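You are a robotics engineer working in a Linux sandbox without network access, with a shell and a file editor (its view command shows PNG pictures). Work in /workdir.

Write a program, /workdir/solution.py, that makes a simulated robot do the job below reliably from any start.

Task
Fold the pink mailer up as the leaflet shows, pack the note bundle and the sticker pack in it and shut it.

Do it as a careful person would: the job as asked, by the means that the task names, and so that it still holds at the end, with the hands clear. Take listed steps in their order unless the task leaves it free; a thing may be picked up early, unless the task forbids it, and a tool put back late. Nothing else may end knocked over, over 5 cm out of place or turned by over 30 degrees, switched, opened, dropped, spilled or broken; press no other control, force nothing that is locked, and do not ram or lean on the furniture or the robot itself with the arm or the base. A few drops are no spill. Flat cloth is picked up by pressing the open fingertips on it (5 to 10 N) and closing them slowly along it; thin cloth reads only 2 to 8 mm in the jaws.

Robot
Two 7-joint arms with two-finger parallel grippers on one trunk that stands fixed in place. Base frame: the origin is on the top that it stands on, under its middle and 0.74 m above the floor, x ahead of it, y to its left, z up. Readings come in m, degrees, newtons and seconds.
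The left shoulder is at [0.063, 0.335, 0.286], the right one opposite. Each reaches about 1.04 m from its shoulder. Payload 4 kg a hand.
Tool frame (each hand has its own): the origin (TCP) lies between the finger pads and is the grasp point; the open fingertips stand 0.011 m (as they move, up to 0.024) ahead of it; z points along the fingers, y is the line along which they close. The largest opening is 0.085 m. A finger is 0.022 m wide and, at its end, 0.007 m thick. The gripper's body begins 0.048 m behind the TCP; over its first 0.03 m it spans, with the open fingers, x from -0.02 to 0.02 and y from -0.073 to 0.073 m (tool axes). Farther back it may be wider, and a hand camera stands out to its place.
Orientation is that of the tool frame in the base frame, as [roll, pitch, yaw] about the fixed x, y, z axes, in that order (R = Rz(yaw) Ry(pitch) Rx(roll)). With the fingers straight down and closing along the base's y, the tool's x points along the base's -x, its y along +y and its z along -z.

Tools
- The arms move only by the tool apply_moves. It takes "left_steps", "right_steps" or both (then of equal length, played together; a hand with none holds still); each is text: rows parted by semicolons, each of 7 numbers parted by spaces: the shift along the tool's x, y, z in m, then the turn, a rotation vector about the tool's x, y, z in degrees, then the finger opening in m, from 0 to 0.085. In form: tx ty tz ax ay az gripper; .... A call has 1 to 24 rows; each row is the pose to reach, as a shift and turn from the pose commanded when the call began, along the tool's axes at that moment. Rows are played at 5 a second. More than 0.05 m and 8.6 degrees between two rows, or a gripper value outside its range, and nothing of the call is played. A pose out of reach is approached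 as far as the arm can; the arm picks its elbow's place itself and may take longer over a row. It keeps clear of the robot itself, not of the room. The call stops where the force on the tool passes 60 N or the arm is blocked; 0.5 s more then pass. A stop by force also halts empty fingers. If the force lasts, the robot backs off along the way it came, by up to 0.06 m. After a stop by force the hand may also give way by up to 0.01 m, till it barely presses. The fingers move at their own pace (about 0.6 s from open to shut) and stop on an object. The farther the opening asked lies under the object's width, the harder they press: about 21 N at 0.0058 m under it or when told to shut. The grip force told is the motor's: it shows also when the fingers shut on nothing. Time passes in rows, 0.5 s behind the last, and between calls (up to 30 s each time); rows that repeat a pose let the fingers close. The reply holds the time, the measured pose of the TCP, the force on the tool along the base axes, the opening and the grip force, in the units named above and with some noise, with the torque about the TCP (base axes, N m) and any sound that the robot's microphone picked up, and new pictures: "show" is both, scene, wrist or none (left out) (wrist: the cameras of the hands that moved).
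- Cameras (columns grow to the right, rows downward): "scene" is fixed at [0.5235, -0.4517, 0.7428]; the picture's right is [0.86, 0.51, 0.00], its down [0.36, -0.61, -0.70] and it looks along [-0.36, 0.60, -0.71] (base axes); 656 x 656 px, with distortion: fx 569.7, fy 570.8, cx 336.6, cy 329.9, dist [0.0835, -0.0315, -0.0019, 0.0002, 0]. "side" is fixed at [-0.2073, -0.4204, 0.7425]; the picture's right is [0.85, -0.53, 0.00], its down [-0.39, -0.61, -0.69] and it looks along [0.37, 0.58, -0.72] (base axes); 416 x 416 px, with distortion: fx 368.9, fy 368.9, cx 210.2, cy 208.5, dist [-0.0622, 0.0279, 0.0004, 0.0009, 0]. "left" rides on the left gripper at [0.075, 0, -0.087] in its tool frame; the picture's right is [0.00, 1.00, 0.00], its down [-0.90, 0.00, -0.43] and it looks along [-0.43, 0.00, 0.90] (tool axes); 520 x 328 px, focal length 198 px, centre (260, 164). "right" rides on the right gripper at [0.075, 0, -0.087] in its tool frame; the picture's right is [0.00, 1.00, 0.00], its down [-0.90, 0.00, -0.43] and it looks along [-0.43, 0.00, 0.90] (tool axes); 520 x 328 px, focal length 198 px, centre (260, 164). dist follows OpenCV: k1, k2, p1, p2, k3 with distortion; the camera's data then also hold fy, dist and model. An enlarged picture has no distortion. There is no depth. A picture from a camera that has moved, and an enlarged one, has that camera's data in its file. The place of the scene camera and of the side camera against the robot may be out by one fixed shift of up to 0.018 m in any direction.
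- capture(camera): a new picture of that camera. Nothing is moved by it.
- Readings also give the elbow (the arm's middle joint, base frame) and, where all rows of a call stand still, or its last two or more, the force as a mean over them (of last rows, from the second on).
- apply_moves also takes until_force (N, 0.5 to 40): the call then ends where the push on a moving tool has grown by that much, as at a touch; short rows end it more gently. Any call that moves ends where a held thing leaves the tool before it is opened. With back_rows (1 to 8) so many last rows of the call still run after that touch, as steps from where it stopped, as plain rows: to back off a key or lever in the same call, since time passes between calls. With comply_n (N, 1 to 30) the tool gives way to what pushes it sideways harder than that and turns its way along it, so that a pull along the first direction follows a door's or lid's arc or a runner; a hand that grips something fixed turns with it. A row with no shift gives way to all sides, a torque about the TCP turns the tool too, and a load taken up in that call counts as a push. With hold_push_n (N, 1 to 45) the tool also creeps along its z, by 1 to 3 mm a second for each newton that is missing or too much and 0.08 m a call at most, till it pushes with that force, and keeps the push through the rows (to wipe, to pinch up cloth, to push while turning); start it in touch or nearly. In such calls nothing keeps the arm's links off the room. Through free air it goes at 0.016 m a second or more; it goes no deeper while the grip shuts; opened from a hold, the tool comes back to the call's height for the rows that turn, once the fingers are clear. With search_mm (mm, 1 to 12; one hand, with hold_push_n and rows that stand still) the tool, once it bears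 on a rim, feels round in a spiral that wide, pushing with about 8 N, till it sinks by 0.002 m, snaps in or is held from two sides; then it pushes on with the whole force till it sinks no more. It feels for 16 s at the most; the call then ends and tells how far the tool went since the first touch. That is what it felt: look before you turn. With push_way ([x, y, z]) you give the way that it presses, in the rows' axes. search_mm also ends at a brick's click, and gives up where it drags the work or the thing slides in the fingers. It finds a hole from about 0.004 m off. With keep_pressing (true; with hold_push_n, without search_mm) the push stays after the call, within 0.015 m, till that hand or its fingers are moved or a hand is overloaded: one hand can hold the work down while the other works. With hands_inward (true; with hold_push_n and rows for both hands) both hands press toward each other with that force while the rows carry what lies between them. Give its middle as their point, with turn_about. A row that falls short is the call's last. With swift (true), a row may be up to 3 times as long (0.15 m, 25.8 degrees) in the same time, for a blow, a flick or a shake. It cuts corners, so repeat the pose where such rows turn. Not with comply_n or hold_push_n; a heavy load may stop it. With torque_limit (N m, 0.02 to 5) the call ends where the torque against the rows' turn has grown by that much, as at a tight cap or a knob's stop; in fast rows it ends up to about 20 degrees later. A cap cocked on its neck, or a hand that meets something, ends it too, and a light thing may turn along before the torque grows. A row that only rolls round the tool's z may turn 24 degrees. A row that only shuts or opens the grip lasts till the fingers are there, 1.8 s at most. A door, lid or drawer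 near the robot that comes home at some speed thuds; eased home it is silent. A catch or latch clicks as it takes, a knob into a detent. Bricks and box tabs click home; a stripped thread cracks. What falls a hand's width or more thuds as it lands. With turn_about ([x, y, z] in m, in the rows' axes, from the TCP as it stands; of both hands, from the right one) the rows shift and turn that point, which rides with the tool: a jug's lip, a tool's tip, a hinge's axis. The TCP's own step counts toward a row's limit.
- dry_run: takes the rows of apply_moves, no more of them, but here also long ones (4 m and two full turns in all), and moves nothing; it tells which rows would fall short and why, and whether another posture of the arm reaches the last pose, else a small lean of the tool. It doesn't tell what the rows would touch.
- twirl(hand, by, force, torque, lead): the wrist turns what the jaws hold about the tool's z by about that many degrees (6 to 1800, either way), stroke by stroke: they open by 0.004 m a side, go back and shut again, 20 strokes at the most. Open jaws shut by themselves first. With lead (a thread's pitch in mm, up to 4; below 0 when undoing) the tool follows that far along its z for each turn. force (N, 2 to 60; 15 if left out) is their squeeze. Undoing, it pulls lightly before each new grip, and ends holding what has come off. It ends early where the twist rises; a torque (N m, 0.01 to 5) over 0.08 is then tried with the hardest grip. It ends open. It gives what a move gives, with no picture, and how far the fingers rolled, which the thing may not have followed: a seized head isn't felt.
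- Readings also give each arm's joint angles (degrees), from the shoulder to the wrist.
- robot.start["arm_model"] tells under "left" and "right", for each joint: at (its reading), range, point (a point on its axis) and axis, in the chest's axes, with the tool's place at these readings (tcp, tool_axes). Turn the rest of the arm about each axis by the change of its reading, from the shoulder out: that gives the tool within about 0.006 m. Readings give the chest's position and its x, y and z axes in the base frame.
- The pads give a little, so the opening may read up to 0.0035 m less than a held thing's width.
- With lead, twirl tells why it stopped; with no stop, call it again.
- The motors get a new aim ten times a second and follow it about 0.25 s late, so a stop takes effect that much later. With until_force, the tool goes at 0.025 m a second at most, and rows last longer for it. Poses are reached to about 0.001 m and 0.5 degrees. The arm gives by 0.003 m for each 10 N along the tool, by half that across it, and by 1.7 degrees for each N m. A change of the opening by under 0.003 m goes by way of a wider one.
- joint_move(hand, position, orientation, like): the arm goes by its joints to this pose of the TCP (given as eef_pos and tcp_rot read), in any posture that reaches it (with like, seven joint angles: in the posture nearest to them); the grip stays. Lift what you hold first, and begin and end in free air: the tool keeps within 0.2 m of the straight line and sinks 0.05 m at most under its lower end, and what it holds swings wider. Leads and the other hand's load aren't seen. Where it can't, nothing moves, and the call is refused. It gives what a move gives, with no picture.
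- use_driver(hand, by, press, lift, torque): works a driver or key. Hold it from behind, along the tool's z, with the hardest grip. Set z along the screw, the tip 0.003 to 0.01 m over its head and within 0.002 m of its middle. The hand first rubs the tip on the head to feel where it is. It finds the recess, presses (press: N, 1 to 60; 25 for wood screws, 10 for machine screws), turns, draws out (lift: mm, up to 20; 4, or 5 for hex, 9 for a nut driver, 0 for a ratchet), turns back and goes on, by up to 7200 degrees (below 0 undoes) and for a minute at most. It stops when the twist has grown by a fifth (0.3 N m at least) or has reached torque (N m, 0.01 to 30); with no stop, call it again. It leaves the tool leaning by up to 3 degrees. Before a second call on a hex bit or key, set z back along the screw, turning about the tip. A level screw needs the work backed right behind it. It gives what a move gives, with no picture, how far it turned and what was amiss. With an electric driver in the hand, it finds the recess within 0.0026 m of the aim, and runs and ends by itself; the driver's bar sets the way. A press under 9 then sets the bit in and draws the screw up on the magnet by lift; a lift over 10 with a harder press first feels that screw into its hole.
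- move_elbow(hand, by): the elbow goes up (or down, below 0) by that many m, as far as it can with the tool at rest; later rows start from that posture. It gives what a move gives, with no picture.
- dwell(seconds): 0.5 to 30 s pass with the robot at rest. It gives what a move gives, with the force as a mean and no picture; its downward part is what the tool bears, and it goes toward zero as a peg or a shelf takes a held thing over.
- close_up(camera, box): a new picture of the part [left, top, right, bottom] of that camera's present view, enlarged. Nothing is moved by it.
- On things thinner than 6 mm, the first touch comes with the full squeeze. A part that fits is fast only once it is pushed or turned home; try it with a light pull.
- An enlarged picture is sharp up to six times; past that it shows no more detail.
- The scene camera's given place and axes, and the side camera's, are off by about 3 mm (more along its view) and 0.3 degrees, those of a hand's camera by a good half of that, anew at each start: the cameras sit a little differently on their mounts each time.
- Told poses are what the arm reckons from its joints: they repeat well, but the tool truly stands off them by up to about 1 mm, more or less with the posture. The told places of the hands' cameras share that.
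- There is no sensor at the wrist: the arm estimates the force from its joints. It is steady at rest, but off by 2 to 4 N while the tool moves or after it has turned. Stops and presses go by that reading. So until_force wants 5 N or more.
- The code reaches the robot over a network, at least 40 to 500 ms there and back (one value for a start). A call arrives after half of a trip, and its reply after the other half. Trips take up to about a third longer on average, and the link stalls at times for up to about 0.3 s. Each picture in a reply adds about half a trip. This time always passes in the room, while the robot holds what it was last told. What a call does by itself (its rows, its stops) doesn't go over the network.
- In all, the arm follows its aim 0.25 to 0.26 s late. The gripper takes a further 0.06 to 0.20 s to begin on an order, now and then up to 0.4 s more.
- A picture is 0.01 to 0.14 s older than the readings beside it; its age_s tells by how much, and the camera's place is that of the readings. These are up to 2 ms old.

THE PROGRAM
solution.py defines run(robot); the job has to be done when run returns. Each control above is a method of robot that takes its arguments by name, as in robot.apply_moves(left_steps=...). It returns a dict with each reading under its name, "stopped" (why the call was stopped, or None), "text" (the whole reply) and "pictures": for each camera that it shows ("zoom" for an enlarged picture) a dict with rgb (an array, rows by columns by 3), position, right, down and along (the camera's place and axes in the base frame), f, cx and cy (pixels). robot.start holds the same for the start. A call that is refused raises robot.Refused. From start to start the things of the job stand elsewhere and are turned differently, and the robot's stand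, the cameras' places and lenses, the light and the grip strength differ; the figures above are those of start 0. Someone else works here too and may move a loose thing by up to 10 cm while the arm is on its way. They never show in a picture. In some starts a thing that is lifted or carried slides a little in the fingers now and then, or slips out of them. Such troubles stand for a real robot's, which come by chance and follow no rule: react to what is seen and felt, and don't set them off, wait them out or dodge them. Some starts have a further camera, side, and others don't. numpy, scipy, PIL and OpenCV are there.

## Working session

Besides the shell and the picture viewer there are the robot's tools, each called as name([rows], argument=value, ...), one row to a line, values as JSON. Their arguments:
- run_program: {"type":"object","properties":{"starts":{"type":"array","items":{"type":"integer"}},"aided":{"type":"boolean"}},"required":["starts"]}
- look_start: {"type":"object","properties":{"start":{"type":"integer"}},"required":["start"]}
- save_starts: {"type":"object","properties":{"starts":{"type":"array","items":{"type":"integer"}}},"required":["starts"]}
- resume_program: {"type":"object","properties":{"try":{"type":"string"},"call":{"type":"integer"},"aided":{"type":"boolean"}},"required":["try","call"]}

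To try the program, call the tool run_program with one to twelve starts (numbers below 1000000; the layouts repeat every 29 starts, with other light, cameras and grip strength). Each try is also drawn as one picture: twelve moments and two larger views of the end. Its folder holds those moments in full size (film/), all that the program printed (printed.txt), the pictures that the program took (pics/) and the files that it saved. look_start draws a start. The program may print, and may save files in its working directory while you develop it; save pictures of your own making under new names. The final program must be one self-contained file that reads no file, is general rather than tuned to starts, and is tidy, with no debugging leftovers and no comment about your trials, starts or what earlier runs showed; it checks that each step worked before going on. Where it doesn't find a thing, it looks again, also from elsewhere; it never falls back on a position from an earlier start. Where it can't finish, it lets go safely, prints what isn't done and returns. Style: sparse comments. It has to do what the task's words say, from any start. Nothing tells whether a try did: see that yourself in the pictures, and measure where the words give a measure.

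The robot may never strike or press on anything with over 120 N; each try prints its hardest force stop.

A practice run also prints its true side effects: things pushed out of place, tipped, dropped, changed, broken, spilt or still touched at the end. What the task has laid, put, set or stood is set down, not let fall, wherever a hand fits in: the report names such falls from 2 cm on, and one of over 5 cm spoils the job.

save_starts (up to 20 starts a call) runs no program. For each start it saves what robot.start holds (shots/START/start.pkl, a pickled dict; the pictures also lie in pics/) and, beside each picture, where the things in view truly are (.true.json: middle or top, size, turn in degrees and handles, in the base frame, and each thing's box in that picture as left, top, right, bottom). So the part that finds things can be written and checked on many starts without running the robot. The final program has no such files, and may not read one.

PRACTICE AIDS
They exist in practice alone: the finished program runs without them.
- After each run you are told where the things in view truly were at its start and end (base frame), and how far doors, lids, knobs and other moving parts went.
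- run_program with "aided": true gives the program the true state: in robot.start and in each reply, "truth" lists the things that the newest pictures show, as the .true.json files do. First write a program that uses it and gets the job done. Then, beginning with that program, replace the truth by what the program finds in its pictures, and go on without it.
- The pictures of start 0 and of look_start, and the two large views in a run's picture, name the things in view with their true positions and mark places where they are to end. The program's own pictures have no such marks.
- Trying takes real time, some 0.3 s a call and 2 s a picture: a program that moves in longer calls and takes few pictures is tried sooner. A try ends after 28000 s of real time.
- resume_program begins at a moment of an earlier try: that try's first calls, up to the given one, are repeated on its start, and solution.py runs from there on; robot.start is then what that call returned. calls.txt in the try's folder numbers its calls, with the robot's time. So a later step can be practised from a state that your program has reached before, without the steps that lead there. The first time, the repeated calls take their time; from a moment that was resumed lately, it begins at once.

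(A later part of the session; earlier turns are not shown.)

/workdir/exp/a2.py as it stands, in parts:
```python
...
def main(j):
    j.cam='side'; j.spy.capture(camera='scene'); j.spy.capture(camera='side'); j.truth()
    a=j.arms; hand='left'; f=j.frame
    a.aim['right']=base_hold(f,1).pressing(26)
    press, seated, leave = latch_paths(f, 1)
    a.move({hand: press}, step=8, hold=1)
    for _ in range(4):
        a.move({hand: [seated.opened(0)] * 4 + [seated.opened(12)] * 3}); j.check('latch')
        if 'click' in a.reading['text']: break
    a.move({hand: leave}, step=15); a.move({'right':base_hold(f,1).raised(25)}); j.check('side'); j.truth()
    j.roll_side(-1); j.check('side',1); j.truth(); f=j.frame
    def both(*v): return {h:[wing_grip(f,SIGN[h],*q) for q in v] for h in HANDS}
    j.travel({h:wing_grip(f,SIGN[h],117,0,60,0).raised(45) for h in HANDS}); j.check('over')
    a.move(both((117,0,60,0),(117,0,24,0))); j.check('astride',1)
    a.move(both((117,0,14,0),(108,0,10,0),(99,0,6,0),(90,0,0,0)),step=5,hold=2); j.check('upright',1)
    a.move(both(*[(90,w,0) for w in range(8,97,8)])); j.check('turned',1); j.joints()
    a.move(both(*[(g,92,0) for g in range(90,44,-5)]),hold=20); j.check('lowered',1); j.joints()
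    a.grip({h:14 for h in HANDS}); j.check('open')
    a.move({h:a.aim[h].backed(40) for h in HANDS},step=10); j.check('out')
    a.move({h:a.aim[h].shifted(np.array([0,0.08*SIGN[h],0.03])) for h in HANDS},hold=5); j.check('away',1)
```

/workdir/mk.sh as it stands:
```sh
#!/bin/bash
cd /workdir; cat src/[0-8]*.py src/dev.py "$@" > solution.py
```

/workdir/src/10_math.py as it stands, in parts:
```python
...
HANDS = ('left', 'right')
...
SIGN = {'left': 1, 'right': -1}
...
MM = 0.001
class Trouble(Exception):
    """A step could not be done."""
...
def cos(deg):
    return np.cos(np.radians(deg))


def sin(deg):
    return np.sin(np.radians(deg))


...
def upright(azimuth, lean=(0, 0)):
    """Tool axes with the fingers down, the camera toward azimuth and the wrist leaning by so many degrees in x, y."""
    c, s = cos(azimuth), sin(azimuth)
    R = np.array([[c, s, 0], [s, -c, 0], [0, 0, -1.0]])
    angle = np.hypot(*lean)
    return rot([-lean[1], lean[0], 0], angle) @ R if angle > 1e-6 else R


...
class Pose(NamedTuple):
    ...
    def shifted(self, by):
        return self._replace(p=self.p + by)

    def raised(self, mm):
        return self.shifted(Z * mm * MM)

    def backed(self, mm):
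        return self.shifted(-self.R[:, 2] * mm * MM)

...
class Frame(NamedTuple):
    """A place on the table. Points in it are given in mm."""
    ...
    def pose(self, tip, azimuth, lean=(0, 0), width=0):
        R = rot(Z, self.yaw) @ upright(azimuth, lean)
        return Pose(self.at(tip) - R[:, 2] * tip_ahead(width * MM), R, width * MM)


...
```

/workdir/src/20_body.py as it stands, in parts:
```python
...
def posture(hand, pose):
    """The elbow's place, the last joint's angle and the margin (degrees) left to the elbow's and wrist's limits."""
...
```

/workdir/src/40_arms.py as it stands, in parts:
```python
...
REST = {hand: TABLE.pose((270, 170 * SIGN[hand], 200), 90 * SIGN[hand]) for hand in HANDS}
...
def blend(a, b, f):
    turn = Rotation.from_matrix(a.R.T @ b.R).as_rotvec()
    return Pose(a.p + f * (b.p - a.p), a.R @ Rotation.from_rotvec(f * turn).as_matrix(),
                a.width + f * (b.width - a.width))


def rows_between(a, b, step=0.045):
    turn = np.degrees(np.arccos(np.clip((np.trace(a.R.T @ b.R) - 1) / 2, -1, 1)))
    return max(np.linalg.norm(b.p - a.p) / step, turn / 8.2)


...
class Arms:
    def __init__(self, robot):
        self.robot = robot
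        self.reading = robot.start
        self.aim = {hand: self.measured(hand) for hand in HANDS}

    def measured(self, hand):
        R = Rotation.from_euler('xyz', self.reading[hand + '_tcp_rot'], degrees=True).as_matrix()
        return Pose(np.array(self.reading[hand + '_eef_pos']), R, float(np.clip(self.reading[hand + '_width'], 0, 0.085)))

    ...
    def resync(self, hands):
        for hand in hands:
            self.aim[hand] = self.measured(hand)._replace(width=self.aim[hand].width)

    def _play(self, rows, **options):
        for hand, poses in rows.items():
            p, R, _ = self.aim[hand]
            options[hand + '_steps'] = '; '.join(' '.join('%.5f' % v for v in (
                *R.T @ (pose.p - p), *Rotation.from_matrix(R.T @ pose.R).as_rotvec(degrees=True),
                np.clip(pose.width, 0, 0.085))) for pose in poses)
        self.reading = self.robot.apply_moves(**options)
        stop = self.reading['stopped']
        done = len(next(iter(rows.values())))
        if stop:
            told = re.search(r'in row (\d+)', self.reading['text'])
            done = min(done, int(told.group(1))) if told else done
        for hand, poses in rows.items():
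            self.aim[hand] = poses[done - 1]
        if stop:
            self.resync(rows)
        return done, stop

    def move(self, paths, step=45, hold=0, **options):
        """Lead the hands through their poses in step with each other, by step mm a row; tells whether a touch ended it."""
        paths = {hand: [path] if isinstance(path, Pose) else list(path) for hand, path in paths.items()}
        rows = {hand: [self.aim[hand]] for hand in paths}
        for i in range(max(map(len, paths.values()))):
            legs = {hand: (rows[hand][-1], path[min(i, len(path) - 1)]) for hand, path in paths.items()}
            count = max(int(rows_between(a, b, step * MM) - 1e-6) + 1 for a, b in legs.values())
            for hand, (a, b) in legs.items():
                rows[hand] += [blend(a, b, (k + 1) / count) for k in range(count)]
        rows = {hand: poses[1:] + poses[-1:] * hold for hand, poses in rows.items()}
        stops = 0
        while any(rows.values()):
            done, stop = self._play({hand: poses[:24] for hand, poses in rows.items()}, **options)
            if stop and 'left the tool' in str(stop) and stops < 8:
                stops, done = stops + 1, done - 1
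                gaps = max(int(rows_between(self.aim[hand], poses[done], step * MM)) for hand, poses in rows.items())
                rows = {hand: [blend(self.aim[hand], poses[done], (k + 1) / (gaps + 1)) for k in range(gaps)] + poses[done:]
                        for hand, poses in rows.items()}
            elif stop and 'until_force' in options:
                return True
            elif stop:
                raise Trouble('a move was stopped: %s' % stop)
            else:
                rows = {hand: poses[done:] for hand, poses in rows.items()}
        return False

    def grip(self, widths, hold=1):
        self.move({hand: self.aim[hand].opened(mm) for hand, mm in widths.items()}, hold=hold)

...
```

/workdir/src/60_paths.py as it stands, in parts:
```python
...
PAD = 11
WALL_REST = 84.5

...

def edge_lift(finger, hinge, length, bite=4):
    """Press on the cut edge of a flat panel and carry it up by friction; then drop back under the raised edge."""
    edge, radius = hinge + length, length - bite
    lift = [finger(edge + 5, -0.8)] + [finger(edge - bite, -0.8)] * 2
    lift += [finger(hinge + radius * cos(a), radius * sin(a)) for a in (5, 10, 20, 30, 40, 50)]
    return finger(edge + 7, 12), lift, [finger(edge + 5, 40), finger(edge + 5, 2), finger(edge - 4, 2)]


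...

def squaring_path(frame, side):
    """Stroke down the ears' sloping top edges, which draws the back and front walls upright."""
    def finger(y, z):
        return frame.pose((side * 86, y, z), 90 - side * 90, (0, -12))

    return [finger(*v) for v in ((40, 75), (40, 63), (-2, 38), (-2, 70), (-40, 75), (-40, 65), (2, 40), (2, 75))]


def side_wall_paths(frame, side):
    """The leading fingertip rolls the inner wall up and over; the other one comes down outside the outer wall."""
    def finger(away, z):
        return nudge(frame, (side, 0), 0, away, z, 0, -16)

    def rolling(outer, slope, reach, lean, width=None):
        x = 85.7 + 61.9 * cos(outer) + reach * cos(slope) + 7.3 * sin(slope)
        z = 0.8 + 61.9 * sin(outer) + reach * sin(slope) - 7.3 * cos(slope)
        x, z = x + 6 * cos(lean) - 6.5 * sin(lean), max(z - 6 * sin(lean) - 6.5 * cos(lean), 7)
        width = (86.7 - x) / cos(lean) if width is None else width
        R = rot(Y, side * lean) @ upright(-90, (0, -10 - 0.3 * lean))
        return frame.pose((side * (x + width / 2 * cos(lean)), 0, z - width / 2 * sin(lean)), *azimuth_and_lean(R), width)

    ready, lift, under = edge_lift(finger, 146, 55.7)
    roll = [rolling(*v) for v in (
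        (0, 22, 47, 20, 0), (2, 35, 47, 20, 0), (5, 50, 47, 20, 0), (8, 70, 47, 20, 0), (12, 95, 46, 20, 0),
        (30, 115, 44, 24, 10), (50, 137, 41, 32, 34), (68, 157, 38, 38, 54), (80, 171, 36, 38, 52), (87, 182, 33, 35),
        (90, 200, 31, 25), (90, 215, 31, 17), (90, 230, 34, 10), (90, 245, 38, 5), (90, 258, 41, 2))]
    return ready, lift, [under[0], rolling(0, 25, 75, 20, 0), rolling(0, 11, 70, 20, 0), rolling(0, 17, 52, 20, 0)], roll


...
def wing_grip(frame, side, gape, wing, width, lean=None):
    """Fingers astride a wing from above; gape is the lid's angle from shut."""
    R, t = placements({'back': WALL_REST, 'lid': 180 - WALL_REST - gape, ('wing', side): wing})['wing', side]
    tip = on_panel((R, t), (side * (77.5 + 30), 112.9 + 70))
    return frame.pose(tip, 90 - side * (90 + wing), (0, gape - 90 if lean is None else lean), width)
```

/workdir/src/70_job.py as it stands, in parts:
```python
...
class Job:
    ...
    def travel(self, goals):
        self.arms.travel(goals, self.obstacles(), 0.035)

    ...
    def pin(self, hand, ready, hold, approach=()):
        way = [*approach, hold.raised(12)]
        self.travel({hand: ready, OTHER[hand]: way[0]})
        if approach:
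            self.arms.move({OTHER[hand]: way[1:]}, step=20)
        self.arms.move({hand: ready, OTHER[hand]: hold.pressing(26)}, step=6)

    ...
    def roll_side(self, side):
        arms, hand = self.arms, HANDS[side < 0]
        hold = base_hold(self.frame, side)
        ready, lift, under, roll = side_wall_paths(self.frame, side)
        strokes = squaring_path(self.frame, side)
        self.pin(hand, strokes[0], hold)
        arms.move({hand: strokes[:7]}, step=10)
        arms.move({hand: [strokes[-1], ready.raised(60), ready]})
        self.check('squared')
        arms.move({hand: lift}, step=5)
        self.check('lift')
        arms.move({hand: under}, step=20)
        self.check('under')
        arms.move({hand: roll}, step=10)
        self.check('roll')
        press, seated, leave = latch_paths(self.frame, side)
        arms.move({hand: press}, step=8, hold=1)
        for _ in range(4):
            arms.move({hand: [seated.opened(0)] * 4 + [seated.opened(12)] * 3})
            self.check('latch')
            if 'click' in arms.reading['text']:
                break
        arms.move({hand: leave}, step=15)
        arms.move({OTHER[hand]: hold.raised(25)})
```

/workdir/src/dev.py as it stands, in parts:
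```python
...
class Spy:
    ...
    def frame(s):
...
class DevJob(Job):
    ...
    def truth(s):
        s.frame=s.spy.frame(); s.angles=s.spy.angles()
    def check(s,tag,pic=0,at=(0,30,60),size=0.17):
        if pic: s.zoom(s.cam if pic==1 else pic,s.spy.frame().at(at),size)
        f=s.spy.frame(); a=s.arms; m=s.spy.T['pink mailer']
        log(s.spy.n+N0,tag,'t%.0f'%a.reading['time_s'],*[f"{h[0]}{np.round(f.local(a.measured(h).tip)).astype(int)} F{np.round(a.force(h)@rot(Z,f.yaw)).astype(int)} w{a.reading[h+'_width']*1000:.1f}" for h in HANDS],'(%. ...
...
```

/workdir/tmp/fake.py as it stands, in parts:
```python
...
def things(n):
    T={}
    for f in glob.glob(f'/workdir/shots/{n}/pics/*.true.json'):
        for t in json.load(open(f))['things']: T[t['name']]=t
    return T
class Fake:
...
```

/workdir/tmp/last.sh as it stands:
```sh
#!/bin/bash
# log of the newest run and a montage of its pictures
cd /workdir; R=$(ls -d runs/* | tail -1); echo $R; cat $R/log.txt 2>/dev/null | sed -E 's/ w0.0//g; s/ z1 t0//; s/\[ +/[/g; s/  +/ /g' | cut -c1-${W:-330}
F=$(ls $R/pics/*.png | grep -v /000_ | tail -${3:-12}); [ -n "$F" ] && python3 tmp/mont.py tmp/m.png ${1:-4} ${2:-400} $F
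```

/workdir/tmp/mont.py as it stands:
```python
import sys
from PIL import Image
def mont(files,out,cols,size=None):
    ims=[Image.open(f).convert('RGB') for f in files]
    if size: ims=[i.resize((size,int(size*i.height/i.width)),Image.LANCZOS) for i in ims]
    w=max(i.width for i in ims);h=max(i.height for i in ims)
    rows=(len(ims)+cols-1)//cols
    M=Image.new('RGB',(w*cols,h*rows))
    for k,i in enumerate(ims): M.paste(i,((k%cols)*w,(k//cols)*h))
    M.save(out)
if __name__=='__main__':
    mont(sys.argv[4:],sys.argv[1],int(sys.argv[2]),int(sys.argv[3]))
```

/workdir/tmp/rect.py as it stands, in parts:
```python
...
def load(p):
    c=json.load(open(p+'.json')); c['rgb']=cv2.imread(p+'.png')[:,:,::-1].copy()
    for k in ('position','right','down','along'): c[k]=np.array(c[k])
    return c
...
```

resume_program(try="026_start24", call=83, aided=true)

```text
start 24: the program ran to its end; ended at 299 s after 38 calls; force stops 0; side effects: none; picture: runs/032_start24/film.png
truly, at the start (base frame, m): pink mailer middle [0.201, -0.034, 0.001], turned 87.0 degrees; note bundle middle [0.236, -0.314, 0.009], turned 73.0 degrees; pink mailer inside top [0.197, -0.034, 0.002], turned 87.0 degrees; sticker pack middle [0.2, 0.343, 0.009], turned -81.0 degrees; pink mailer right front ear middle [0.289, 0.07, 0.001], turned to -0.0 degrees (shut 90.0, open 0.0); pink mailer front wall middle [0.285, -0.038, 0.001], turned to 0.0 degrees (shut 90.0, open 0.0); pink mailer right inner wall middle [0.21, 0.141, 0.001], turned to 0.0 degrees (shut 90.0, open 0.0); pink mailer right wall top middle [0.208, 0.111, 0.001], turned to 0.0 degrees (shut 90.0, open 0.0); pink mailer right outer wall middle [0.207, 0.08, 0.001], turned to -0.0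 degrees (shut 90.0, open 0.0); pink mailer left front ear middle [0.279, -0.146, 0.001], turned to -0.0 degrees (shut 90.0, open 0.0); pink mailer left inner wall middle [0.193, -0.21, 0.001], turned to 0.0 degrees (shut 90.0, open 0.0); pink mailer left wall top middle [0.194, -0.179, 0.001], turned to 0.0 degrees (shut 90.0, open 0.0); pink mailer left outer wall middle [0.196, -0.149, 0.001], turned to -0.0 degrees (shut 90.0, open 0.0); pink mailer right back ear middle [0.124, 0.078, 0.001], turned to 0.0 degrees (shut 90.0, open 0.0); pink mailer back wall middle [0.117, -0.03, 0.001], turned to -0.0 degrees (shut 90.0, open 0.0)
truly, at the end (base frame, m): pink mailer middle [0.241, -0.061, 0.001], turned 105.0 degrees; note bundle middle [0.236, -0.314, 0.009], turned 73.0 degrees; pink mailer inside top [0.237, -0.062, 0.002], turned 105.0 degrees; sticker pack middle [0.236, 0.359, 0.009], turned -26.0 degrees; pink mailer left lid wing middle [0.245, -0.154, 0.106], turned to 52.0 degrees (shut 90.0, open 0.0); pink mailer tuck flap middle [0.236, -0.063, 0.183], turned to 15.4 degrees (shut 90.0, open 0.0); pink mailer lid middle [0.205, -0.071, 0.11], turned to 17.2 degrees (shut 90.0, open 0.0); pink mailer left front ear middle [0.295, -0.134, 0.029], turned to 87.2 degrees (shut 90.0, open 0.0); pink mailer left inner wall middle [0.281, -0.21, 0.033], turned to 70.3 degrees (shut 90.0, open 0.0); pink mailer left back ear middle [0.233, -0.151, 0.027], turned to 88.1 degrees (shut 90.0, open 0.0); pink mailer left outer wall middle [0.271, -0.172, 0.003], turned to 4.2 degrees (shut 90.0, open 0.0); pink mailer left wall top middle [0.279, -0.202, 0.005], turned to 1.9 degrees (shut 90.0, open 0.0); pink mailer right lid wing middle [0.194, 0.023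, 0.107], turned to 40.5 degrees (shut 90.0, open 0.0); pink mailer front wall middle [0.297, -0.046, 0.029], turned to 86.4 degrees (shut 90.0, open 0.0); pink mailer back wall middle [0.188, -0.076, 0.03], turned to 91.3 degrees (shut 90.0, open 0.0); pink mailer right wall top middle [0.219, 0.019, 0.058], turned to 88.8 degrees (shut 90.0, open 0.0)
truly, parts that move: pink mailer right front ear turns from 90 (shut) to 0 (open) degrees: -0 at the start, -0 to 90.9 on the way, 89.5 at the end; pink mailer front wall turns from 90 (shut) to 0 (open) degrees: 0 at the start, 0 to 87.4 on the way, 86.4 at the end; pink mailer right inner wall turns from 90 (shut) to 0 (open) degrees: 0 at the start, 0 to 119.6 on the way, 90.4 at the end; pink mailer right wall top turns from 90 (shut) to 0 (open) degrees: 0 at the start, 0 to 89.4 on the way, 88.8 at the end; pink mailer right outer wall turns from 90 (shut) to 0 (open) degrees: -0 at the start, -0 to 90.3 on the way, 89.5 at the end; pink mailer left front ear turns from 90 (shut) to 0 (open) degrees: -0 at the start, -0 to 89.4 on the way, 87.2 at the end; pink mailer left inner wall turns from 90 (shut) to 0 (open) degrees: 0 at the start, 0 to 72.6 on the way, 70.3 at the end; pink mailer left wall top turns from 90 (shut) to 0 (open) degrees: 0 at the start, 0 to 3.9 on the way, 1.9 at the end
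```

```bash
cd /workdir && W=250 tmp/last.sh 3 500 6 | sed -E 's/ [bfior]e?[-+]=(8[89]|9[01])//g'
```

```text
runs/032_start24
87 latch t208 l[82 31 13] F[-2 2 40] w12.4 r[-48 -3 3] F[-2 2 24] (226 0 90.4) back=84 front=84 fe-=70 i+=92 r+=87
 >> 5 ['heard: click, click']
88 latch t210 l[82 31 13] F[1 2 38] w12.4 r[-48 -3 3] F[-3 2 24] (226 0 90.4) back=84 front=84 fe-=70
90 side t213 l[85 34 76] F[1 1 -2] w14.4 r[-48 -3 27] F[-2 1 0] (226 -0 90.3) back=84 front=84 fe-=70
 J [78 40 45 133 -70 43 -66] [71 23 26 129 -28 42 -113]
94 squared t225 l[47 -2 3] F[5 2 25] r[-220 2 13] F[-1 -1 0] (227 0 90.4) back=91 front=84 lid=-21
95 lift t230 l[47 -2 3] F[5 1 26] r[-194 1 44] F[-12 -1 11] (227 0 90.3) back=91 front=84 be-=87 fe-=70 i-=47 r-=4
96 under t233 l[47 -2 3] F[5 1 26] r[-203 2 7] F[0 -1 2] (227 0 90.4) back=91 front=84 fe-=70 i-=25 r-=3
98 roll t241 l[47 -2 3] F[4 2 26] r[-81 1 17] F[1 0 1] w10.4 (227 0 90.4) back=91 front=84 i-=71 o-=5 r-=2
100 latch t246 l[47 -2 3] F[3 2 26] r[-82 36 9] F[1 4 20] w12.0 (227 -0 90.4) back=91 front=87 i-=71 r-=2
101 latch t253 l[47 -2 3] F[3 1 26] r[-83 36 9] F[-2 4 18] w12.4 (227 -0 90.4) back=91 front=87 i-=71 r-=2
102 latch t261 l[47 -2 3] F[3 1 27] r[-83 36 9] F[-1 4 20] w12.4 (227 -0 90.3) back=91 front=87 i-=71 r-=2
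103 latch t268 l[47 -2 3] F[3 1 26] r[-83 36 9] F[-1 4 20] w12.4 (227 -0 90.5) back=91 front=87 i-=71 r-=2
107 side t271 l[47 -2 27] F[-2 1 -2] r[-83 33 80] F[-1 -1 0] w13.6 (227 0 90.6) back=91 front=86 i-=70 o-=4
 J [112 -1 40 134 1 47 -163] [60 1 -11 132 0 47 -161]
108 over t276 l[107 94 165] F[-3 0 1] w60.0 r[-108 93 165] F[0 0 2] w60.0 (227 0 90.5) back=91 i-=70 lid=-21 flap=16
110 astride t278 l[108 87 120] F[0 0 -1] w24.0 r[-107 88 119] F[0 2 1] w24.0 (221 -0 91.0) back=91 i-=70 o-=4 lid=-21 flap=16
112 upright t282 l[107 54 128] F[-3 -1 0] w2.0 r[-108 54 127] F[0 1 0] w2.0 (220 1 91.0 z2 t1) fe-=87 i-=70 lid=-2 flap=16
114 turned t286 l[74 25 128] F[-1 0 0] w2.0 r[-75 25 127] F[-2 -1 -1] w2.0 (220 1 91.0 z2 t1) fe-=87 i-=70 w-=96 lid=-2 w+=96 flap=8
 J [85 12 26 128 -8 42 -48] [46 13 -18 127 6 42 -62]
117 lowered t294 l[76 -14 86] F[-1 0 1] w2.0 r[-76 -14 86] F[0 0 1] w2.0 (222 0 91.0) fe-=87 i-=70 w-=92 lid=43 w+=92 flap=10
 J [43 47 18 100 -31 82 -6] [20 48 -19 98 -11 74 -28]
118 open t295 l[74 -15 86] F[-1 1 -1] w14.0 r[-78 -12 85] F[0 0 1] w14.0 (223 2 92.0) fe-=87 i-=70 w-=82 lid=35 w+=87 flap=15
119 out t297 l[76 6 114] F[0 1 -2] w14.0 r[-77 7 114] F[-1 -2 1] w14.0 (271 1 91.0 z7 t6) fe-=87 i-=70 w-=84 lid=17 w+=85 flap=15
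121 away t299 l[205 -78 144] F[-1 1 -2] w14.0 r[-98 1 143] F[-1 1 -1] w14.0 (241 -61 105.0) back=91 front=86 fe-=87 i-=70 w-=52 o-=4 r-=2 lid=17 w+=40 flap=15
```

```bash
cd /workdir
python3 - <<'EOF'
p='src/60_paths.py'; s=open(p).read()
s=s.replace("WALL_REST = 84.5","WALL_REST = 90")
a=s.index('def squaring_path'); b=s.index('def side_wall_paths')
s=s[:a]+'''def squaring_path(frame, side):
    """Dab both ears in; then stroke down their sloping top edges, which draws the back and front walls upright."""
    dabs = [(118, -22, 70), (118, -22, 30), (84, -22, 30), (102, -22, 30), (116, 20, 30), (84, 24, 30), (102, 24, 30), (102, 30, 68)]
    strokes = [(86, y, z) for y, z in ((30, 68), (30, 57.5), (-2, 38.5), (-2, 60), (-30, 70), (-30, 59.5), (2, 40.5), (2, 75))]
    return [frame.pose((side * x, y, z), 90 - side * 90, (0, -12)) for x, y, z in dabs + strokes]


'''+s[b:]
s=s.replace("""        (0, 22, 47, 20, 0), (2, 35, 47, 20, 0), (5, 50, 47, 20, 0), (8, 70, 47, 20, 0), (12, 95, 46, 20, 0),
        (30, 115, 44, 24, 10), (50, 137, 41, 32, 34), (68, 157, 38, 38, 54),""","""        (0, 22, 47, 20, 0), (6, 42, 43, 20, 0), (15, 62, 41, 20, 0), (30, 90, 41, 20, 0),
        (42, 115, 41, 26, 16), (54, 137, 40, 32, 36), (68, 157, 38, 38, 54),""")
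open(p,'w').write(s)
p='src/70_job.py'; s=open(p).read()
s=s.replace("strokes[:7]}, step=10","strokes}, step=10").replace("[strokes[-1], ready.raised(60), ready]","[ready.raised(60), ready]")
open(p,'w').write(s)
EOF
sed -i 's/(117,0,60,0)/(111,0,60,0)/; s/117,0,60,0/111,0,60,0/; s/(117,0,24,0)/(111,0,24,0)/; s/(117,0,14,0),(108,0,10,0),(99,0,6,0)/(111,0,14,0),(104,0,10,0),(97,0,6,0)/' exp/a2.py; ./mk.sh exp/a2.py
```

```text
(no output)
```

resume_program(try="026_start24", call=83, aided=true)

```text
start 24: the program ran to its end; ended at 265 s after 26 calls; force stops 0; side effects: none; picture: runs/033_start24/film.png
truly, at the start (base frame, m): pink mailer middle [0.201, -0.034, 0.001], turned 87.0 degrees; note bundle middle [0.236, -0.314, 0.009], turned 73.0 degrees; pink mailer inside top [0.197, -0.034, 0.002], turned 87.0 degrees; sticker pack middle [0.2, 0.343, 0.009], turned -81.0 degrees; pink mailer right front ear middle [0.289, 0.07, 0.001], turned to -0.0 degrees (shut 90.0, open 0.0); pink mailer front wall middle [0.285, -0.038, 0.001], turned to 0.0 degrees (shut 90.0, open 0.0); pink mailer right inner wall middle [0.21, 0.141, 0.001], turned to 0.0 degrees (shut 90.0, open 0.0); pink mailer right wall top middle [0.208, 0.111, 0.001], turned to 0.0 degrees (shut 90.0, open 0.0); pink mailer right outer wall middle [0.207, 0.08, 0.001], turned to -0.0 degrees (shut 90.0, open 0.0); pink mailer left front ear middle [0.279, -0.146, 0.001], turned to -0.0 degrees (shut 90.0, open 0.0); pink mailer left inner wall middle [0.193, -0.21, 0.001], turned to 0.0 degrees (shut 90.0, open 0.0); pink mailer left wall top middle [0.194, -0.179, 0.001], turned to 0.0 degrees (shut 90.0, open 0.0); pink mailer left outer wall middle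 [0.196, -0.149, 0.001], turned to -0.0 degrees (shut 90.0, open 0.0); pink mailer right back ear middle [0.124, 0.078, 0.001], turned to 0.0 degrees (shut 90.0, open 0.0); pink mailer back wall middle [0.117, -0.03, 0.001], turned to -0.0 degrees (shut 90.0, open 0.0)
truly, at the end (base frame, m): pink mailer middle [0.218, 0.001, 0.001], turned 86.0 degrees; note bundle middle [0.236, -0.314, 0.009], turned 73.0 degrees; pink mailer inside top [0.214, 0.001, 0.002], turned 86.0 degrees; sticker pack middle [0.236, 0.359, 0.009], turned -26.0 degrees; pink mailer left lid wing middle [0.129, -0.092, 0.109], turned to 0.1 degrees (shut 90.0, open 0.0); pink mailer right lid wing middle [0.142, 0.105, 0.109], turned to 0.2 degrees (shut 90.0, open 0.0); pink mailer tuck flap middle [0.109, 0.008, 0.183], turned to 15.7 degrees (shut 90.0, open 0.0); pink mailer lid middle [0.136, 0.006, 0.108], turned to -21.5 degrees (shut 90.0, open 0.0); pink mailer left wall top middle [0.213, -0.083, 0.058], turned to 95.3 degrees (shut 90.0, open 0.0); pink mailer right wall top middle [0.223, 0.084, 0.058], turned to 89.2 degrees (shut 90.0, open 0.0); pink mailer left back ear middle [0.18, -0.081, 0.029], turned to 89.5 degrees (shut 90.0, open 0.0); pink mailer right back ear middle [0.19, 0.086, 0.029], turned to 89.5 degrees (shut 90.0, open 0.0); pink mailer left outer wall middle [0.212, -0.085, 0.03], turned to 89.5 degrees (shut 90.0, open 0.0); pink mailer left inner wall middle [0.213, -0.08, 0.03], turned to 83.9 degrees (shut 90.0, open 0.0); pink mailer right outer wall middle [0.224, 0.087, 0.03], turned to 89.5 degrees (shut 90.0, open 0.0); pink mailer right inner wall middle [0.223, 0.082, 0.03], turned to 90.1 degrees (shut 90.0, open 0.0)
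truly, parts that move: pink mailer right front ear turns from 90 (shut) to 0 (open) degrees: -0 at the start, -0 to 90.9 on the way, 89.5 at the end; pink mailer front wall turns from 90 (shut) to 0 (open) degrees: 0 at the start, 0 to 88.1 on the way, 87 at the end; pink mailer right inner wall turns from 90 (shut) to 0 (open) degrees: 0 at the start, 0 to 119.6 on the way, 90.1 at the end; pink mailer right wall top turns from 90 (shut) to 0 (open) degrees: 0 at the start, 0 to 89.4 on the way, 89.2 at the end; pink mailer right outer wall turns from 90 (shut) to 0 (open) degrees: -0 at the start, -0 to 90.3 on the way, 89.5 at the end; pink mailer left front ear turns from 90 (shut) to 0 (open) degrees: -0 at the start, -0 to 90 on the way, 89.5 at the end; pink mailer left inner wall turns from 90 (shut) to 0 (open) degrees: 0 at the start, 0 to 130.5 on the way, 83.9 at the end; pink mailer left wall top turns from 90 (shut) to 0 (open) degrees: 0 at the start, -0.4 to 96.6 on the way, 95.3 at the end
```

```bash
cd /workdir && W=250 tmp/last.sh 3 500 6 | sed -E 's/ [bfior]e?[-+]=(8[89]|9[01])//g'
```

```text
runs/033_start24
87 latch t208 l[82 31 13] F[-2 2 40] w12.4 r[-48 -3 3] F[-2 2 24] (226 0 90.4) back=84 front=84 fe-=70 i+=92 r+=87
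 >> 5 ['heard: click, click']
88 latch t210 l[82 31 13] F[1 2 38] w12.4 r[-48 -3 3] F[-3 2 24] (226 0 90.4) back=84 front=84 fe-=70
90 side t213 l[85 34 76] F[1 1 -2] w14.4 r[-48 -3 27] F[-2 1 0] (226 -0 90.3) back=84 front=84 fe-=70
 J [77 40 45 133 -71 44 -66] [56 26 22 126 -24 43 -105]
96 squared t232 l[47 -2 3] F[3 1 25] r[-220 2 14] F[-1 0 0] (227 -0 90.5) back=87 front=88 lid=-22
97 lift t236 l[47 -2 3] F[2 2 25] r[-193 2 45] F[-10 -2 11] (227 -0 90.4) back=87 front=88 fe-=87 i-=47 r-=5
98 under t240 l[47 -2 3] F[3 2 26] r[-208 2 8] F[-15 1 7] (227 0 90.5) back=87 front=88 i-=22 lid=-22
 >> 17 ['stopped in row 4 (right hand): the held thing left the tool; the commanded pose is now the measured one']
101 roll t249 l[47 -2 4] F[-2 0 2] r[-81 1 19] F[0 -1 3] w11.6 (228 2 91.0) back=87 front=88 i-=130 r-=41
 >> 19 ['stopped in row 9 (right hand): the held thing left the tool; the commanded pose is now the measured one']
 >> 21 ['heard: click, click']
104 latch t255 l[49 -8 5] F[-1 2 1] r[-85 16 14] F[-1 0 32] w12.0 (218 1 86.8) back=87 front=87 i-=84 r-=97
108 side t258 l[50 -8 37] F[-3 0 -1] r[-86 18 80] F[-2 -2 0] w14.4 (218 1 86.0) front=87 i-=84 r-=95
Traceback (most recent call last):
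 File "solution.py", line 742, in run
 try: main(DevJob(robot))
 ~~~~^^^^^^^^^^^^^^^
 File "solution.py", line 757, in main
 j.travel({h:wing_grip(f,SIGN[h],111,0,60,0).raised(45) for h in HANDS}); j.check('over')
 ~~~~~~~~^^^^^^^^^^^^^^^^^^^^^^^^^^^^^^^^^^^^^^^^^^^^^^^^^^^^^^^^^^^^^^^
 File "solution.py", line 739, in travel
 super().travel(goals,*a,**k); s.joints()
 ~~~~~~~~~~~~~~^^^^^^^^^^^^^^
 File "solution.py", line 571, in travel
 self.arms.travel(goals, self.obstacles(), 0.035)
 ~~~~~~~~~~~~~~~~^^^^^^^^^^^^^^^^^^^^^^^^^^^^^^^^
 File "solution.py", line 432, in travel
 raise Trouble('the %s hand fell short of its place' % hand)
<run_path>.Trouble: the left hand fell short of its place
```

View /workdir/tmp/m.png

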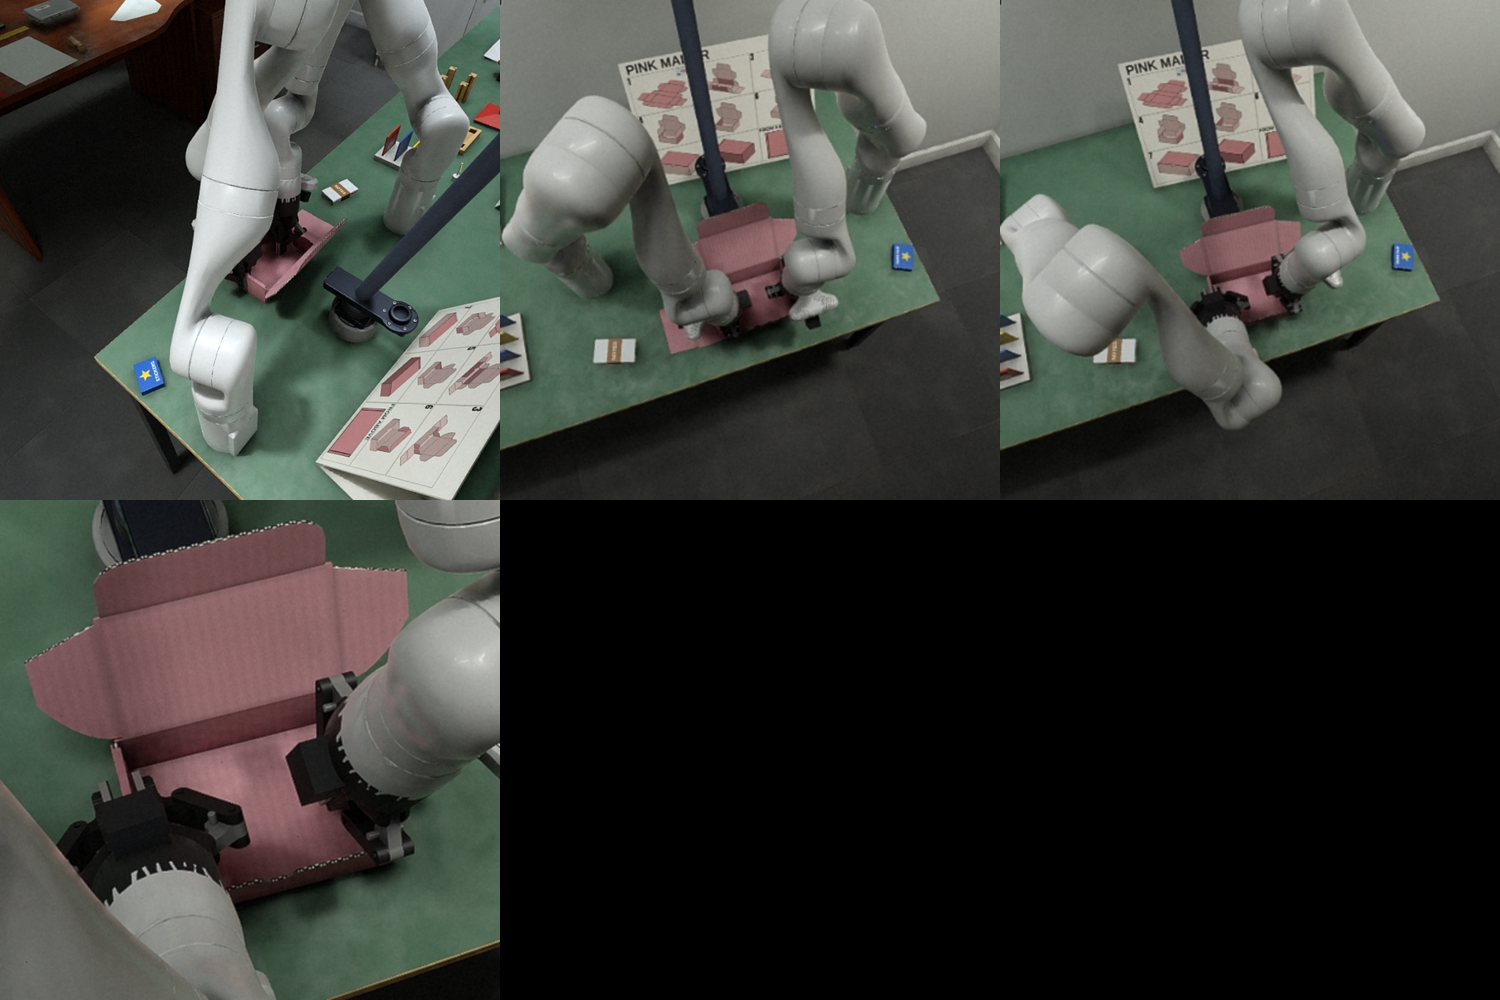

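```bash
cd /workdir && python3 - <<'EOF'
p='src/40_arms.py'; s=open(p).read()
a=s.index("        if stop:\n            self.resync(rows)"); b=s.index('    def grip(')
s=s[:a]+'''        if stop:
            self.resync(HANDS)
        self.clicks += self.reading['text'].partition('heard:')[2].partition('\\n')[0].count('click')
        return done, stop

    def _rows(self, paths, step):
        rows = {hand: [self.aim[hand]] for hand in paths}
        for i in range(max(map(len, paths.values()))):
            legs = {hand: (rows[hand][-1], path[min(i, len(path) - 1)]) for hand, path in paths.items()}
            count = max(int(rows_between(a, b, step * MM) - 1e-6) + 1 for a, b in legs.values())
            for hand, (a, b) in legs.items():
                rows[hand] += [blend(a, b, (k + 1) / count) for k in range(count)]
        return {hand: poses[1:] for hand, poses in rows.items()}

    def move(self, paths, step=45, hold=0, **options):
        """Lead the hands through their poses in step with each other, by step mm a row; tells whether a touch ended it."""
        rows = self._rows({hand: [path] if isinstance(path, Pose) else path for hand, path in paths.items()}, step)
        rows = {hand: poses + poses[-1:] * hold for hand, poses in rows.items()}
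        stops = 0
        while any(rows.values()):
            still = {hand: [pose] for hand, pose in self.aim.items()}
            done, stop = self._play({hand: poses[:24] for hand, poses in rows.items()}, **options)
            if stop and 'left the tool' in str(stop) and stops < 8:
                # Card that springs off a pad stops the call and slackens both hands.
                stops += 1
                rows = self._rows({**still, **{hand: poses[done - 1:] for hand, poses in rows.items()}}, step)
            elif stop and 'until_force' in options:
                return True
            elif stop:
                raise Trouble('a move was stopped: %s' % stop)
            else:
                rows = {hand: poses[done:] for hand, poses in rows.items()}
        return False

'''+s[b:]
s=s.replace("        self.aim = {hand: self.measured(hand) for hand in HANDS}\n","        self.aim = {hand: self.measured(hand) for hand in HANDS}\n        self.clicks = 0\n")
open(p,'w').write(s)
p='src/60_paths.py'; s=open(p).read()
s=s.replace("def edge_lift(finger, hinge, length, bite=4):","def edge_lift(finger, hinge, length, top=50, bite=4):").replace("for a in (5, 10, 20, 30, 40, 50)]","for a in (5, *range(10, top + 1, 10))]")
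s=s.replace("edge_lift(finger, 146, 55.7)","edge_lift(finger, 146, 55.7, 70)")
s=s.replace("(0, 22, 47, 20, 0), (6, 42, 43, 20, 0), (15, 62, 41, 20, 0)","(6, 42, 47, 20, 0), (15, 62, 42, 20, 0)")
s=s.replace("[under[0], rolling(0, 25, 75, 20, 0), rolling(0, 11, 70, 20, 0), rolling(0, 17, 52, 20, 0)]","[under[0], rolling(0, 25, 75, 20, 0), rolling(0, 13, 68, 20, 0), rolling(0, 25, 50, 20, 0)]")
open(p,'w').write(s)
EOF
cat > tmp/t4.py <<'EOF'
exec(open('/workdir/tmp/fake.py').read())
np.set_printoptions(precision=0,suppress=True,linewidth=200)
m=Fake(24).start['arm_model']['left']; print([j['range'] for j in m['joints']] if 'joints' in m else m.keys())
for cx in (0.21,0.225,0.24):
  f=Frame(cx,0,90)
  for lean in ((0,0),(0,-5),(0,-10),(5,-5),(8,0)):
    print(cx,lean,[np.array(posture('left',f.pose((107,y,z),0,lean,60))[1:]) for y,z in ((88,165),(81,165),(81,122),(56,128))])
for n in (3,8,11,13,16):
    T=things(n); print(n,[(k,np.round(t['centre'],3).tolist(),np.round(t['size'],3).tolist(),round(t['yaw'])) for k,t in T.items() if 'leaf' in k], [k for k in T if 'mailer' not in k])
EOF
python3 tmp/t4.py
```

```text
dict_keys(['at', 'range', 'point', 'axis', 'slides', 'tcp', 'tool_axes'])
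0.21 (0, 0) [array([-164.,   11.]), array([-163.,   12.]), array([-163.,    7.]), array([-157.,    9.])]
0.21 (0, -5) [array([-154.,   12.]), array([-152.,   13.]), array([-150.,    8.]), array([-146.,   10.])]
0.21 (0, -10) [array([-144.,   14.]), array([-143.,   14.]), array([-140.,   10.]), array([-137.,   12.])]
0.21 (5, -5) [array([-148.,    9.]), array([-147.,    9.]), array([-143.,    4.]), array([-138.,    7.])]
0.21 (8, 0) [array([-158.,    5.]), array([-155.,    6.]), array([-153.,    0.]), array([-146.,    2.])]
0.225 (0, 0) [array([-161.,   12.]), array([-159.,   12.]), array([-159.,    7.]), array([-154.,   10.])]
0.225 (0, -5) [array([-151.,   13.]), array([-149.,   14.]), array([-148.,    9.]), array([-143.,   12.])]
0.225 (0, -10) [array([-142.,   15.]), array([-141.,   15.]), array([-138.,   11.]), array([-135.,   14.])]
0.225 (5, -5) [array([-145.,   10.]), array([-143.,   10.]), array([-140.,    5.]), array([-135.,    8.])]
0.225 (8, 0) [array([-153.,    6.]), array([-151.,    6.]), array([-148.,    1.]), array([-141.,    3.])]
0.24 (0, 0) [array([-158.,   13.]), array([-156.,   13.]), array([-156.,    8.]), array([-151.,   11.])]
0.24 (0, -5) [array([-148.,   14.]), array([-146.,   15.]), array([-145.,   10.]), array([-141.,   13.])]
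0.24 (0, -10) [array([-139.,   16.]), array([-138.,   17.]), array([-136.,   12.]), array([-133.,   15.])]
0.24 (5, -5) [array([-141.,   11.]), array([-140.,   11.]), array([-137.,    6.]), array([-133.,    9.])]
0.24 (8, 0) [array([-148.,    7.]), array([-146.,    7.]), array([-144.,    2.]), array([-137.,    5.])]
3 [('leaflet', [0.52, -0.096, 0.133], [0.42, 0.193, 0.265], -91)] ['note bundle', 'sticker pack', 'leaflet']
8 [('leaflet', [0.507, 0.084, 0.133], [0.42, 0.193, 0.265], -84)] ['note bundle', 'sticker pack', 'leaflet']
11 [('leaflet', [0.506, -0.063, 0.133], [0.42, 0.193, 0.265], -85)] ['note bundle', 'sticker pack', 'leaflet']
13 [('leaflet', [0.515, -0.098, 0.133], [0.42, 0.193, 0.265], -90)] ['note bundle', 'sticker pack', 'leaflet']
16 [('leaflet', [0.504, -0.172, 0.133], [0.42, 0.193, 0.265], -92)] ['note bundle', 'sticker pack', 'leaflet']
```

```bash
cd /workdir && python3 - <<'EOF'
import pickle
print(pickle.load(open('/workdir/shots/24/start.pkl','rb'))['arm_model']['left']['range'])
p='src/60_paths.py'; s=open(p).read()
s+='''def rim_hold(frame):
    return frame.pose((92, 0, 58), 0, (6, -12))


def tuck_paths(frame):
    """The front fingertip folds the flap under; the rear one brings the lid down and then strokes it shut."""
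    def fingers(front_tip, width):
        return frame.pose((-25, *(front_tip + width / 2 * np.array([cos(10), sin(10)]))), 180, (0, -10), width)

    def on_flap(gape, flap, reach, width):
        slope = gape - flap
        clear = 0.8 + 6.5 * max(0, sin(slope + 10))
        return fingers((56 - 109.5 * cos(gape) - reach * cos(slope) + clear * sin(slope),
                        57.7 + 109.5 * sin(gape) + reach * sin(slope) + clear * cos(slope)), width)

    lower = [on_flap(gape, 0, -14, 70) for gape in (66, 55, 45, 37, 29)]
    fold = [on_flap(42, 0, -14, 70), on_flap(38, 0, 42, 70)]
    fold += [on_flap(*v) for v in ((31, 16, 44, 70), (31, 35, 41, 70), (31, 55, 38, 70), (31, 75, 34, 64), (30, 95, 30, 56),
                                   (30, 114, 26, 50))]
    tuck = [on_flap(24, 113, 25, 50), on_flap(18, 108, 23, 50)]
    return lower, fold, tuck, [fingers((-72, 59), 56), fingers((-88, 50), 56), fingers((-90, 46), 56)]


'''
open(p,'w').write(s)
p='src/70_job.py'; s=open(p).read()
s+='''
    def fold_wings(self):
        def both(*stages):
            return {hand: [wing_grip(self.frame, SIGN[hand], *stage) for stage in stages] for hand in HANDS}

        arms = self.arms
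        self.travel({hand: poses[0].raised(45) for hand, poses in both((112, 0, 64, -8)).items()})
        arms.move(both((112, 0, 64, -8), (111, 0, 24, -8)))
        self.check('astride', 1)
        arms.move(both((111, 0, 17, -8), (101, 0, 12, -8), (91, 0, 7, -8), (82, 0, 0)), step=5, hold=2)
        self.check('upright')
        arms.move(both(*[(82, wing, 0) for wing in range(8, 97, 8)], *[(gape, 92, 0) for gape in range(78, 42, -5)]), hold=20)
        self.check('lowered', 1)
        arms.grip({hand: 14 for hand in HANDS})
        self.check('open')
        arms.move({hand: arms.aim[hand].backed(40) for hand in HANDS}, step=10)
        self.check('out')
        arms.move({hand: arms.aim[hand].shifted(Y * 0.06 * SIGN[hand]) for hand in HANDS})

    def tuck_flap(self):
        arms = self.arms
        lower, fold, tuck, shut = tuck_paths(self.frame)
        hold = rim_hold(self.frame)
        self.pin('right', lower[0], hold)
        self.check('pinned')
        arms.move({'right': lower}, step=10, hold=20)
        self.check('lower')
        arms.move({'right': fold[:2]}, step=20)
        self.check('free')
        for p in fold[2:]:
            arms.move({'right': p}, step=6)
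            self.check('fold')
        self.check('folded', 1)
        for p in tuck + shut:
            arms.move({'right': p}, step=6)
            self.check('tuck')
        arms.move({'right': shut[-1]}, hold=20)
        arms.move({'right': shut[-1].raised(50)}, step=8)
        arms.move({'left': hold.raised(30)})
'''
open(p,'w').write(s)
EOF
grep -n "" runs/033_start24/calls.txt | tail -4
cat > exp/a2.py <<'EOF'
N0=108
def main(j):
    j.cam='side'; j.spy.capture(camera='scene'); j.spy.capture(camera='side'); j.truth()
    j.fold_wings(); j.check('wings',1); j.truth()
    j.tuck_flap(); j.truth(); j.travel(dict(REST)); j.spy.dwell(seconds=10); j.check('end',1)
EOF
./mk.sh exp/a2.py
```

```text
[[-175.0, 175.0], [-126.0, 126.0], [-175.0, 175.0], [2.0, 145.0], [-175.0, 175.0], [-117.0, 117.0], [-175.0, 175.0]]
106:106 258.2 s apply_moves
107:107 258.4 s capture
108:108 258.8 s close_up
109:109 264.6 s apply_moves
```

resume_program(try="033_start24", call=108, aided=true)

```text
start 24: the program ran to its end; ended at 334 s after 37 calls; force stops 0; side effects: none; picture: runs/034_start24/film.png
truly, at the start (base frame, m): pink mailer middle [0.201, -0.034, 0.001], turned 87.0 degrees; note bundle middle [0.236, -0.314, 0.009], turned 73.0 degrees; pink mailer inside top [0.197, -0.034, 0.002], turned 87.0 degrees; sticker pack middle [0.2, 0.343, 0.009], turned -81.0 degrees; pink mailer right front ear middle [0.289, 0.07, 0.001], turned to -0.0 degrees (shut 90.0, open 0.0); pink mailer front wall middle [0.285, -0.038, 0.001], turned to 0.0 degrees (shut 90.0, open 0.0); pink mailer right inner wall middle [0.21, 0.141, 0.001], turned to 0.0 degrees (shut 90.0, open 0.0); pink mailer right wall top middle [0.208, 0.111, 0.001], turned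 to 0.0 degrees (shut 90.0, open 0.0); pink mailer right outer wall middle [0.207, 0.08, 0.001], turned to -0.0 degrees (shut 90.0, open 0.0); pink mailer left front ear middle [0.279, -0.146, 0.001], turned to -0.0 degrees (shut 90.0, open 0.0); pink mailer left inner wall middle [0.193, -0.21, 0.001], turned to 0.0 degrees (shut 90.0, open 0.0); pink mailer left wall top middle [0.194, -0.179, 0.001], turned to 0.0 degrees (shut 90.0, open 0.0); pink mailer left outer wall middle [0.196, -0.149, 0.001], turned to -0.0 degrees (shut 90.0, open 0.0); pink mailer right back ear middle [0.124, 0.078, 0.001], turned to 0.0 degrees (shut 90.0, open 0.0); pink mailer back wall middle [0.117, -0.03, 0.001], turned to -0.0 degrees (shut 90.0, open 0.0)
truly, at the end (base frame, m): pink mailer middle [0.223, 0.098, 0.001], turned 98.0 degrees; note bundle middle [0.236, -0.314, 0.009], turned 73.0 degrees; pink mailer inside top [0.219, 0.097, 0.002], turned 98.0 degrees; sticker pack middle [0.236, 0.359, 0.009], turned -26.0 degrees; pink mailer tuck flap middle [0.22, 0.097, 0.18], turned to 15.5 degrees (shut 90.0, open 0.0); pink mailer right lid wing middle [0.19, 0.182, 0.104], turned to 60.8 degrees (shut 90.0, open 0.0); pink mailer lid middle [0.185, 0.092, 0.109], turned to 24.5 degrees (shut 90.0, open 0.0); pink mailer right wall top middle [0.211, 0.18, 0.058], turned to 90.3 degrees (shut 90.0, open 0.0); pink mailer right front ear middle [0.244, 0.185, 0.029], turned to 89.5 degrees (shut 90.0, open 0.0); pink mailer right inner wall middle [0.212, 0.178, 0.03], turned to 90.1 degrees (shut 90.0, open 0.0); pink mailer right outer wall middle [0.211, 0.183, 0.03], turned to 89.5 degrees (shut 90.0, open 0.0); pink mailer front wall middle [0.28, 0.106, 0.029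], turned to 87.0 degrees (shut 90.0, open 0.0); pink mailer left lid wing middle [0.214, 0.006, 0.104], turned to 55.0 degrees (shut 90.0, open 0.0); pink mailer left wall top middle [0.235, 0.015, 0.058], turned to 95.2 degrees (shut 90.0, open 0.0); pink mailer back wall middle [0.166, 0.089, 0.03], turned to 87.0 degrees (shut 90.0, open 0.0); pink mailer left front ear middle [0.267, 0.019, 0.029], turned to 89.5 degrees (shut 90.0, open 0.0)
truly, parts that move: pink mailer right front ear turns from 90 (shut) to 0 (open) degrees: -0 at the start, -0 to 90.9 on the way, 89.5 at the end; pink mailer front wall turns from 90 (shut) to 0 (open) degrees: 0 at the start, 0 to 88.1 on the way, 87 at the end; pink mailer right inner wall turns from 90 (shut) to 0 (open) degrees: 0 at the start, 0 to 119.6 on the way, 90.1 at the end; pink mailer right wall top turns from 90 (shut) to 0 (open) degrees: 0 at the start, 0 to 90.3 on the way, 90.3 at the end; pink mailer right outer wall turns from 90 (shut) to 0 (open) degrees: -0 at the start, -0 to 90.3 on the way, 89.5 at the end; pink mailer left front ear turns from 90 (shut) to 0 (open) degrees: -0 at the start, -0 to 90 on the way, 89.5 at the end; pink mailer left inner wall turns from 90 (shut) to 0 (open) degrees: 0 at the start, 0 to 130.5 on the way, 84 at the end; pink mailer left wall top turns from 90 (shut) to 0 (open) degrees: 0 at the start, -0.4 to 96.6 on the way, 95.2 at the end
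```

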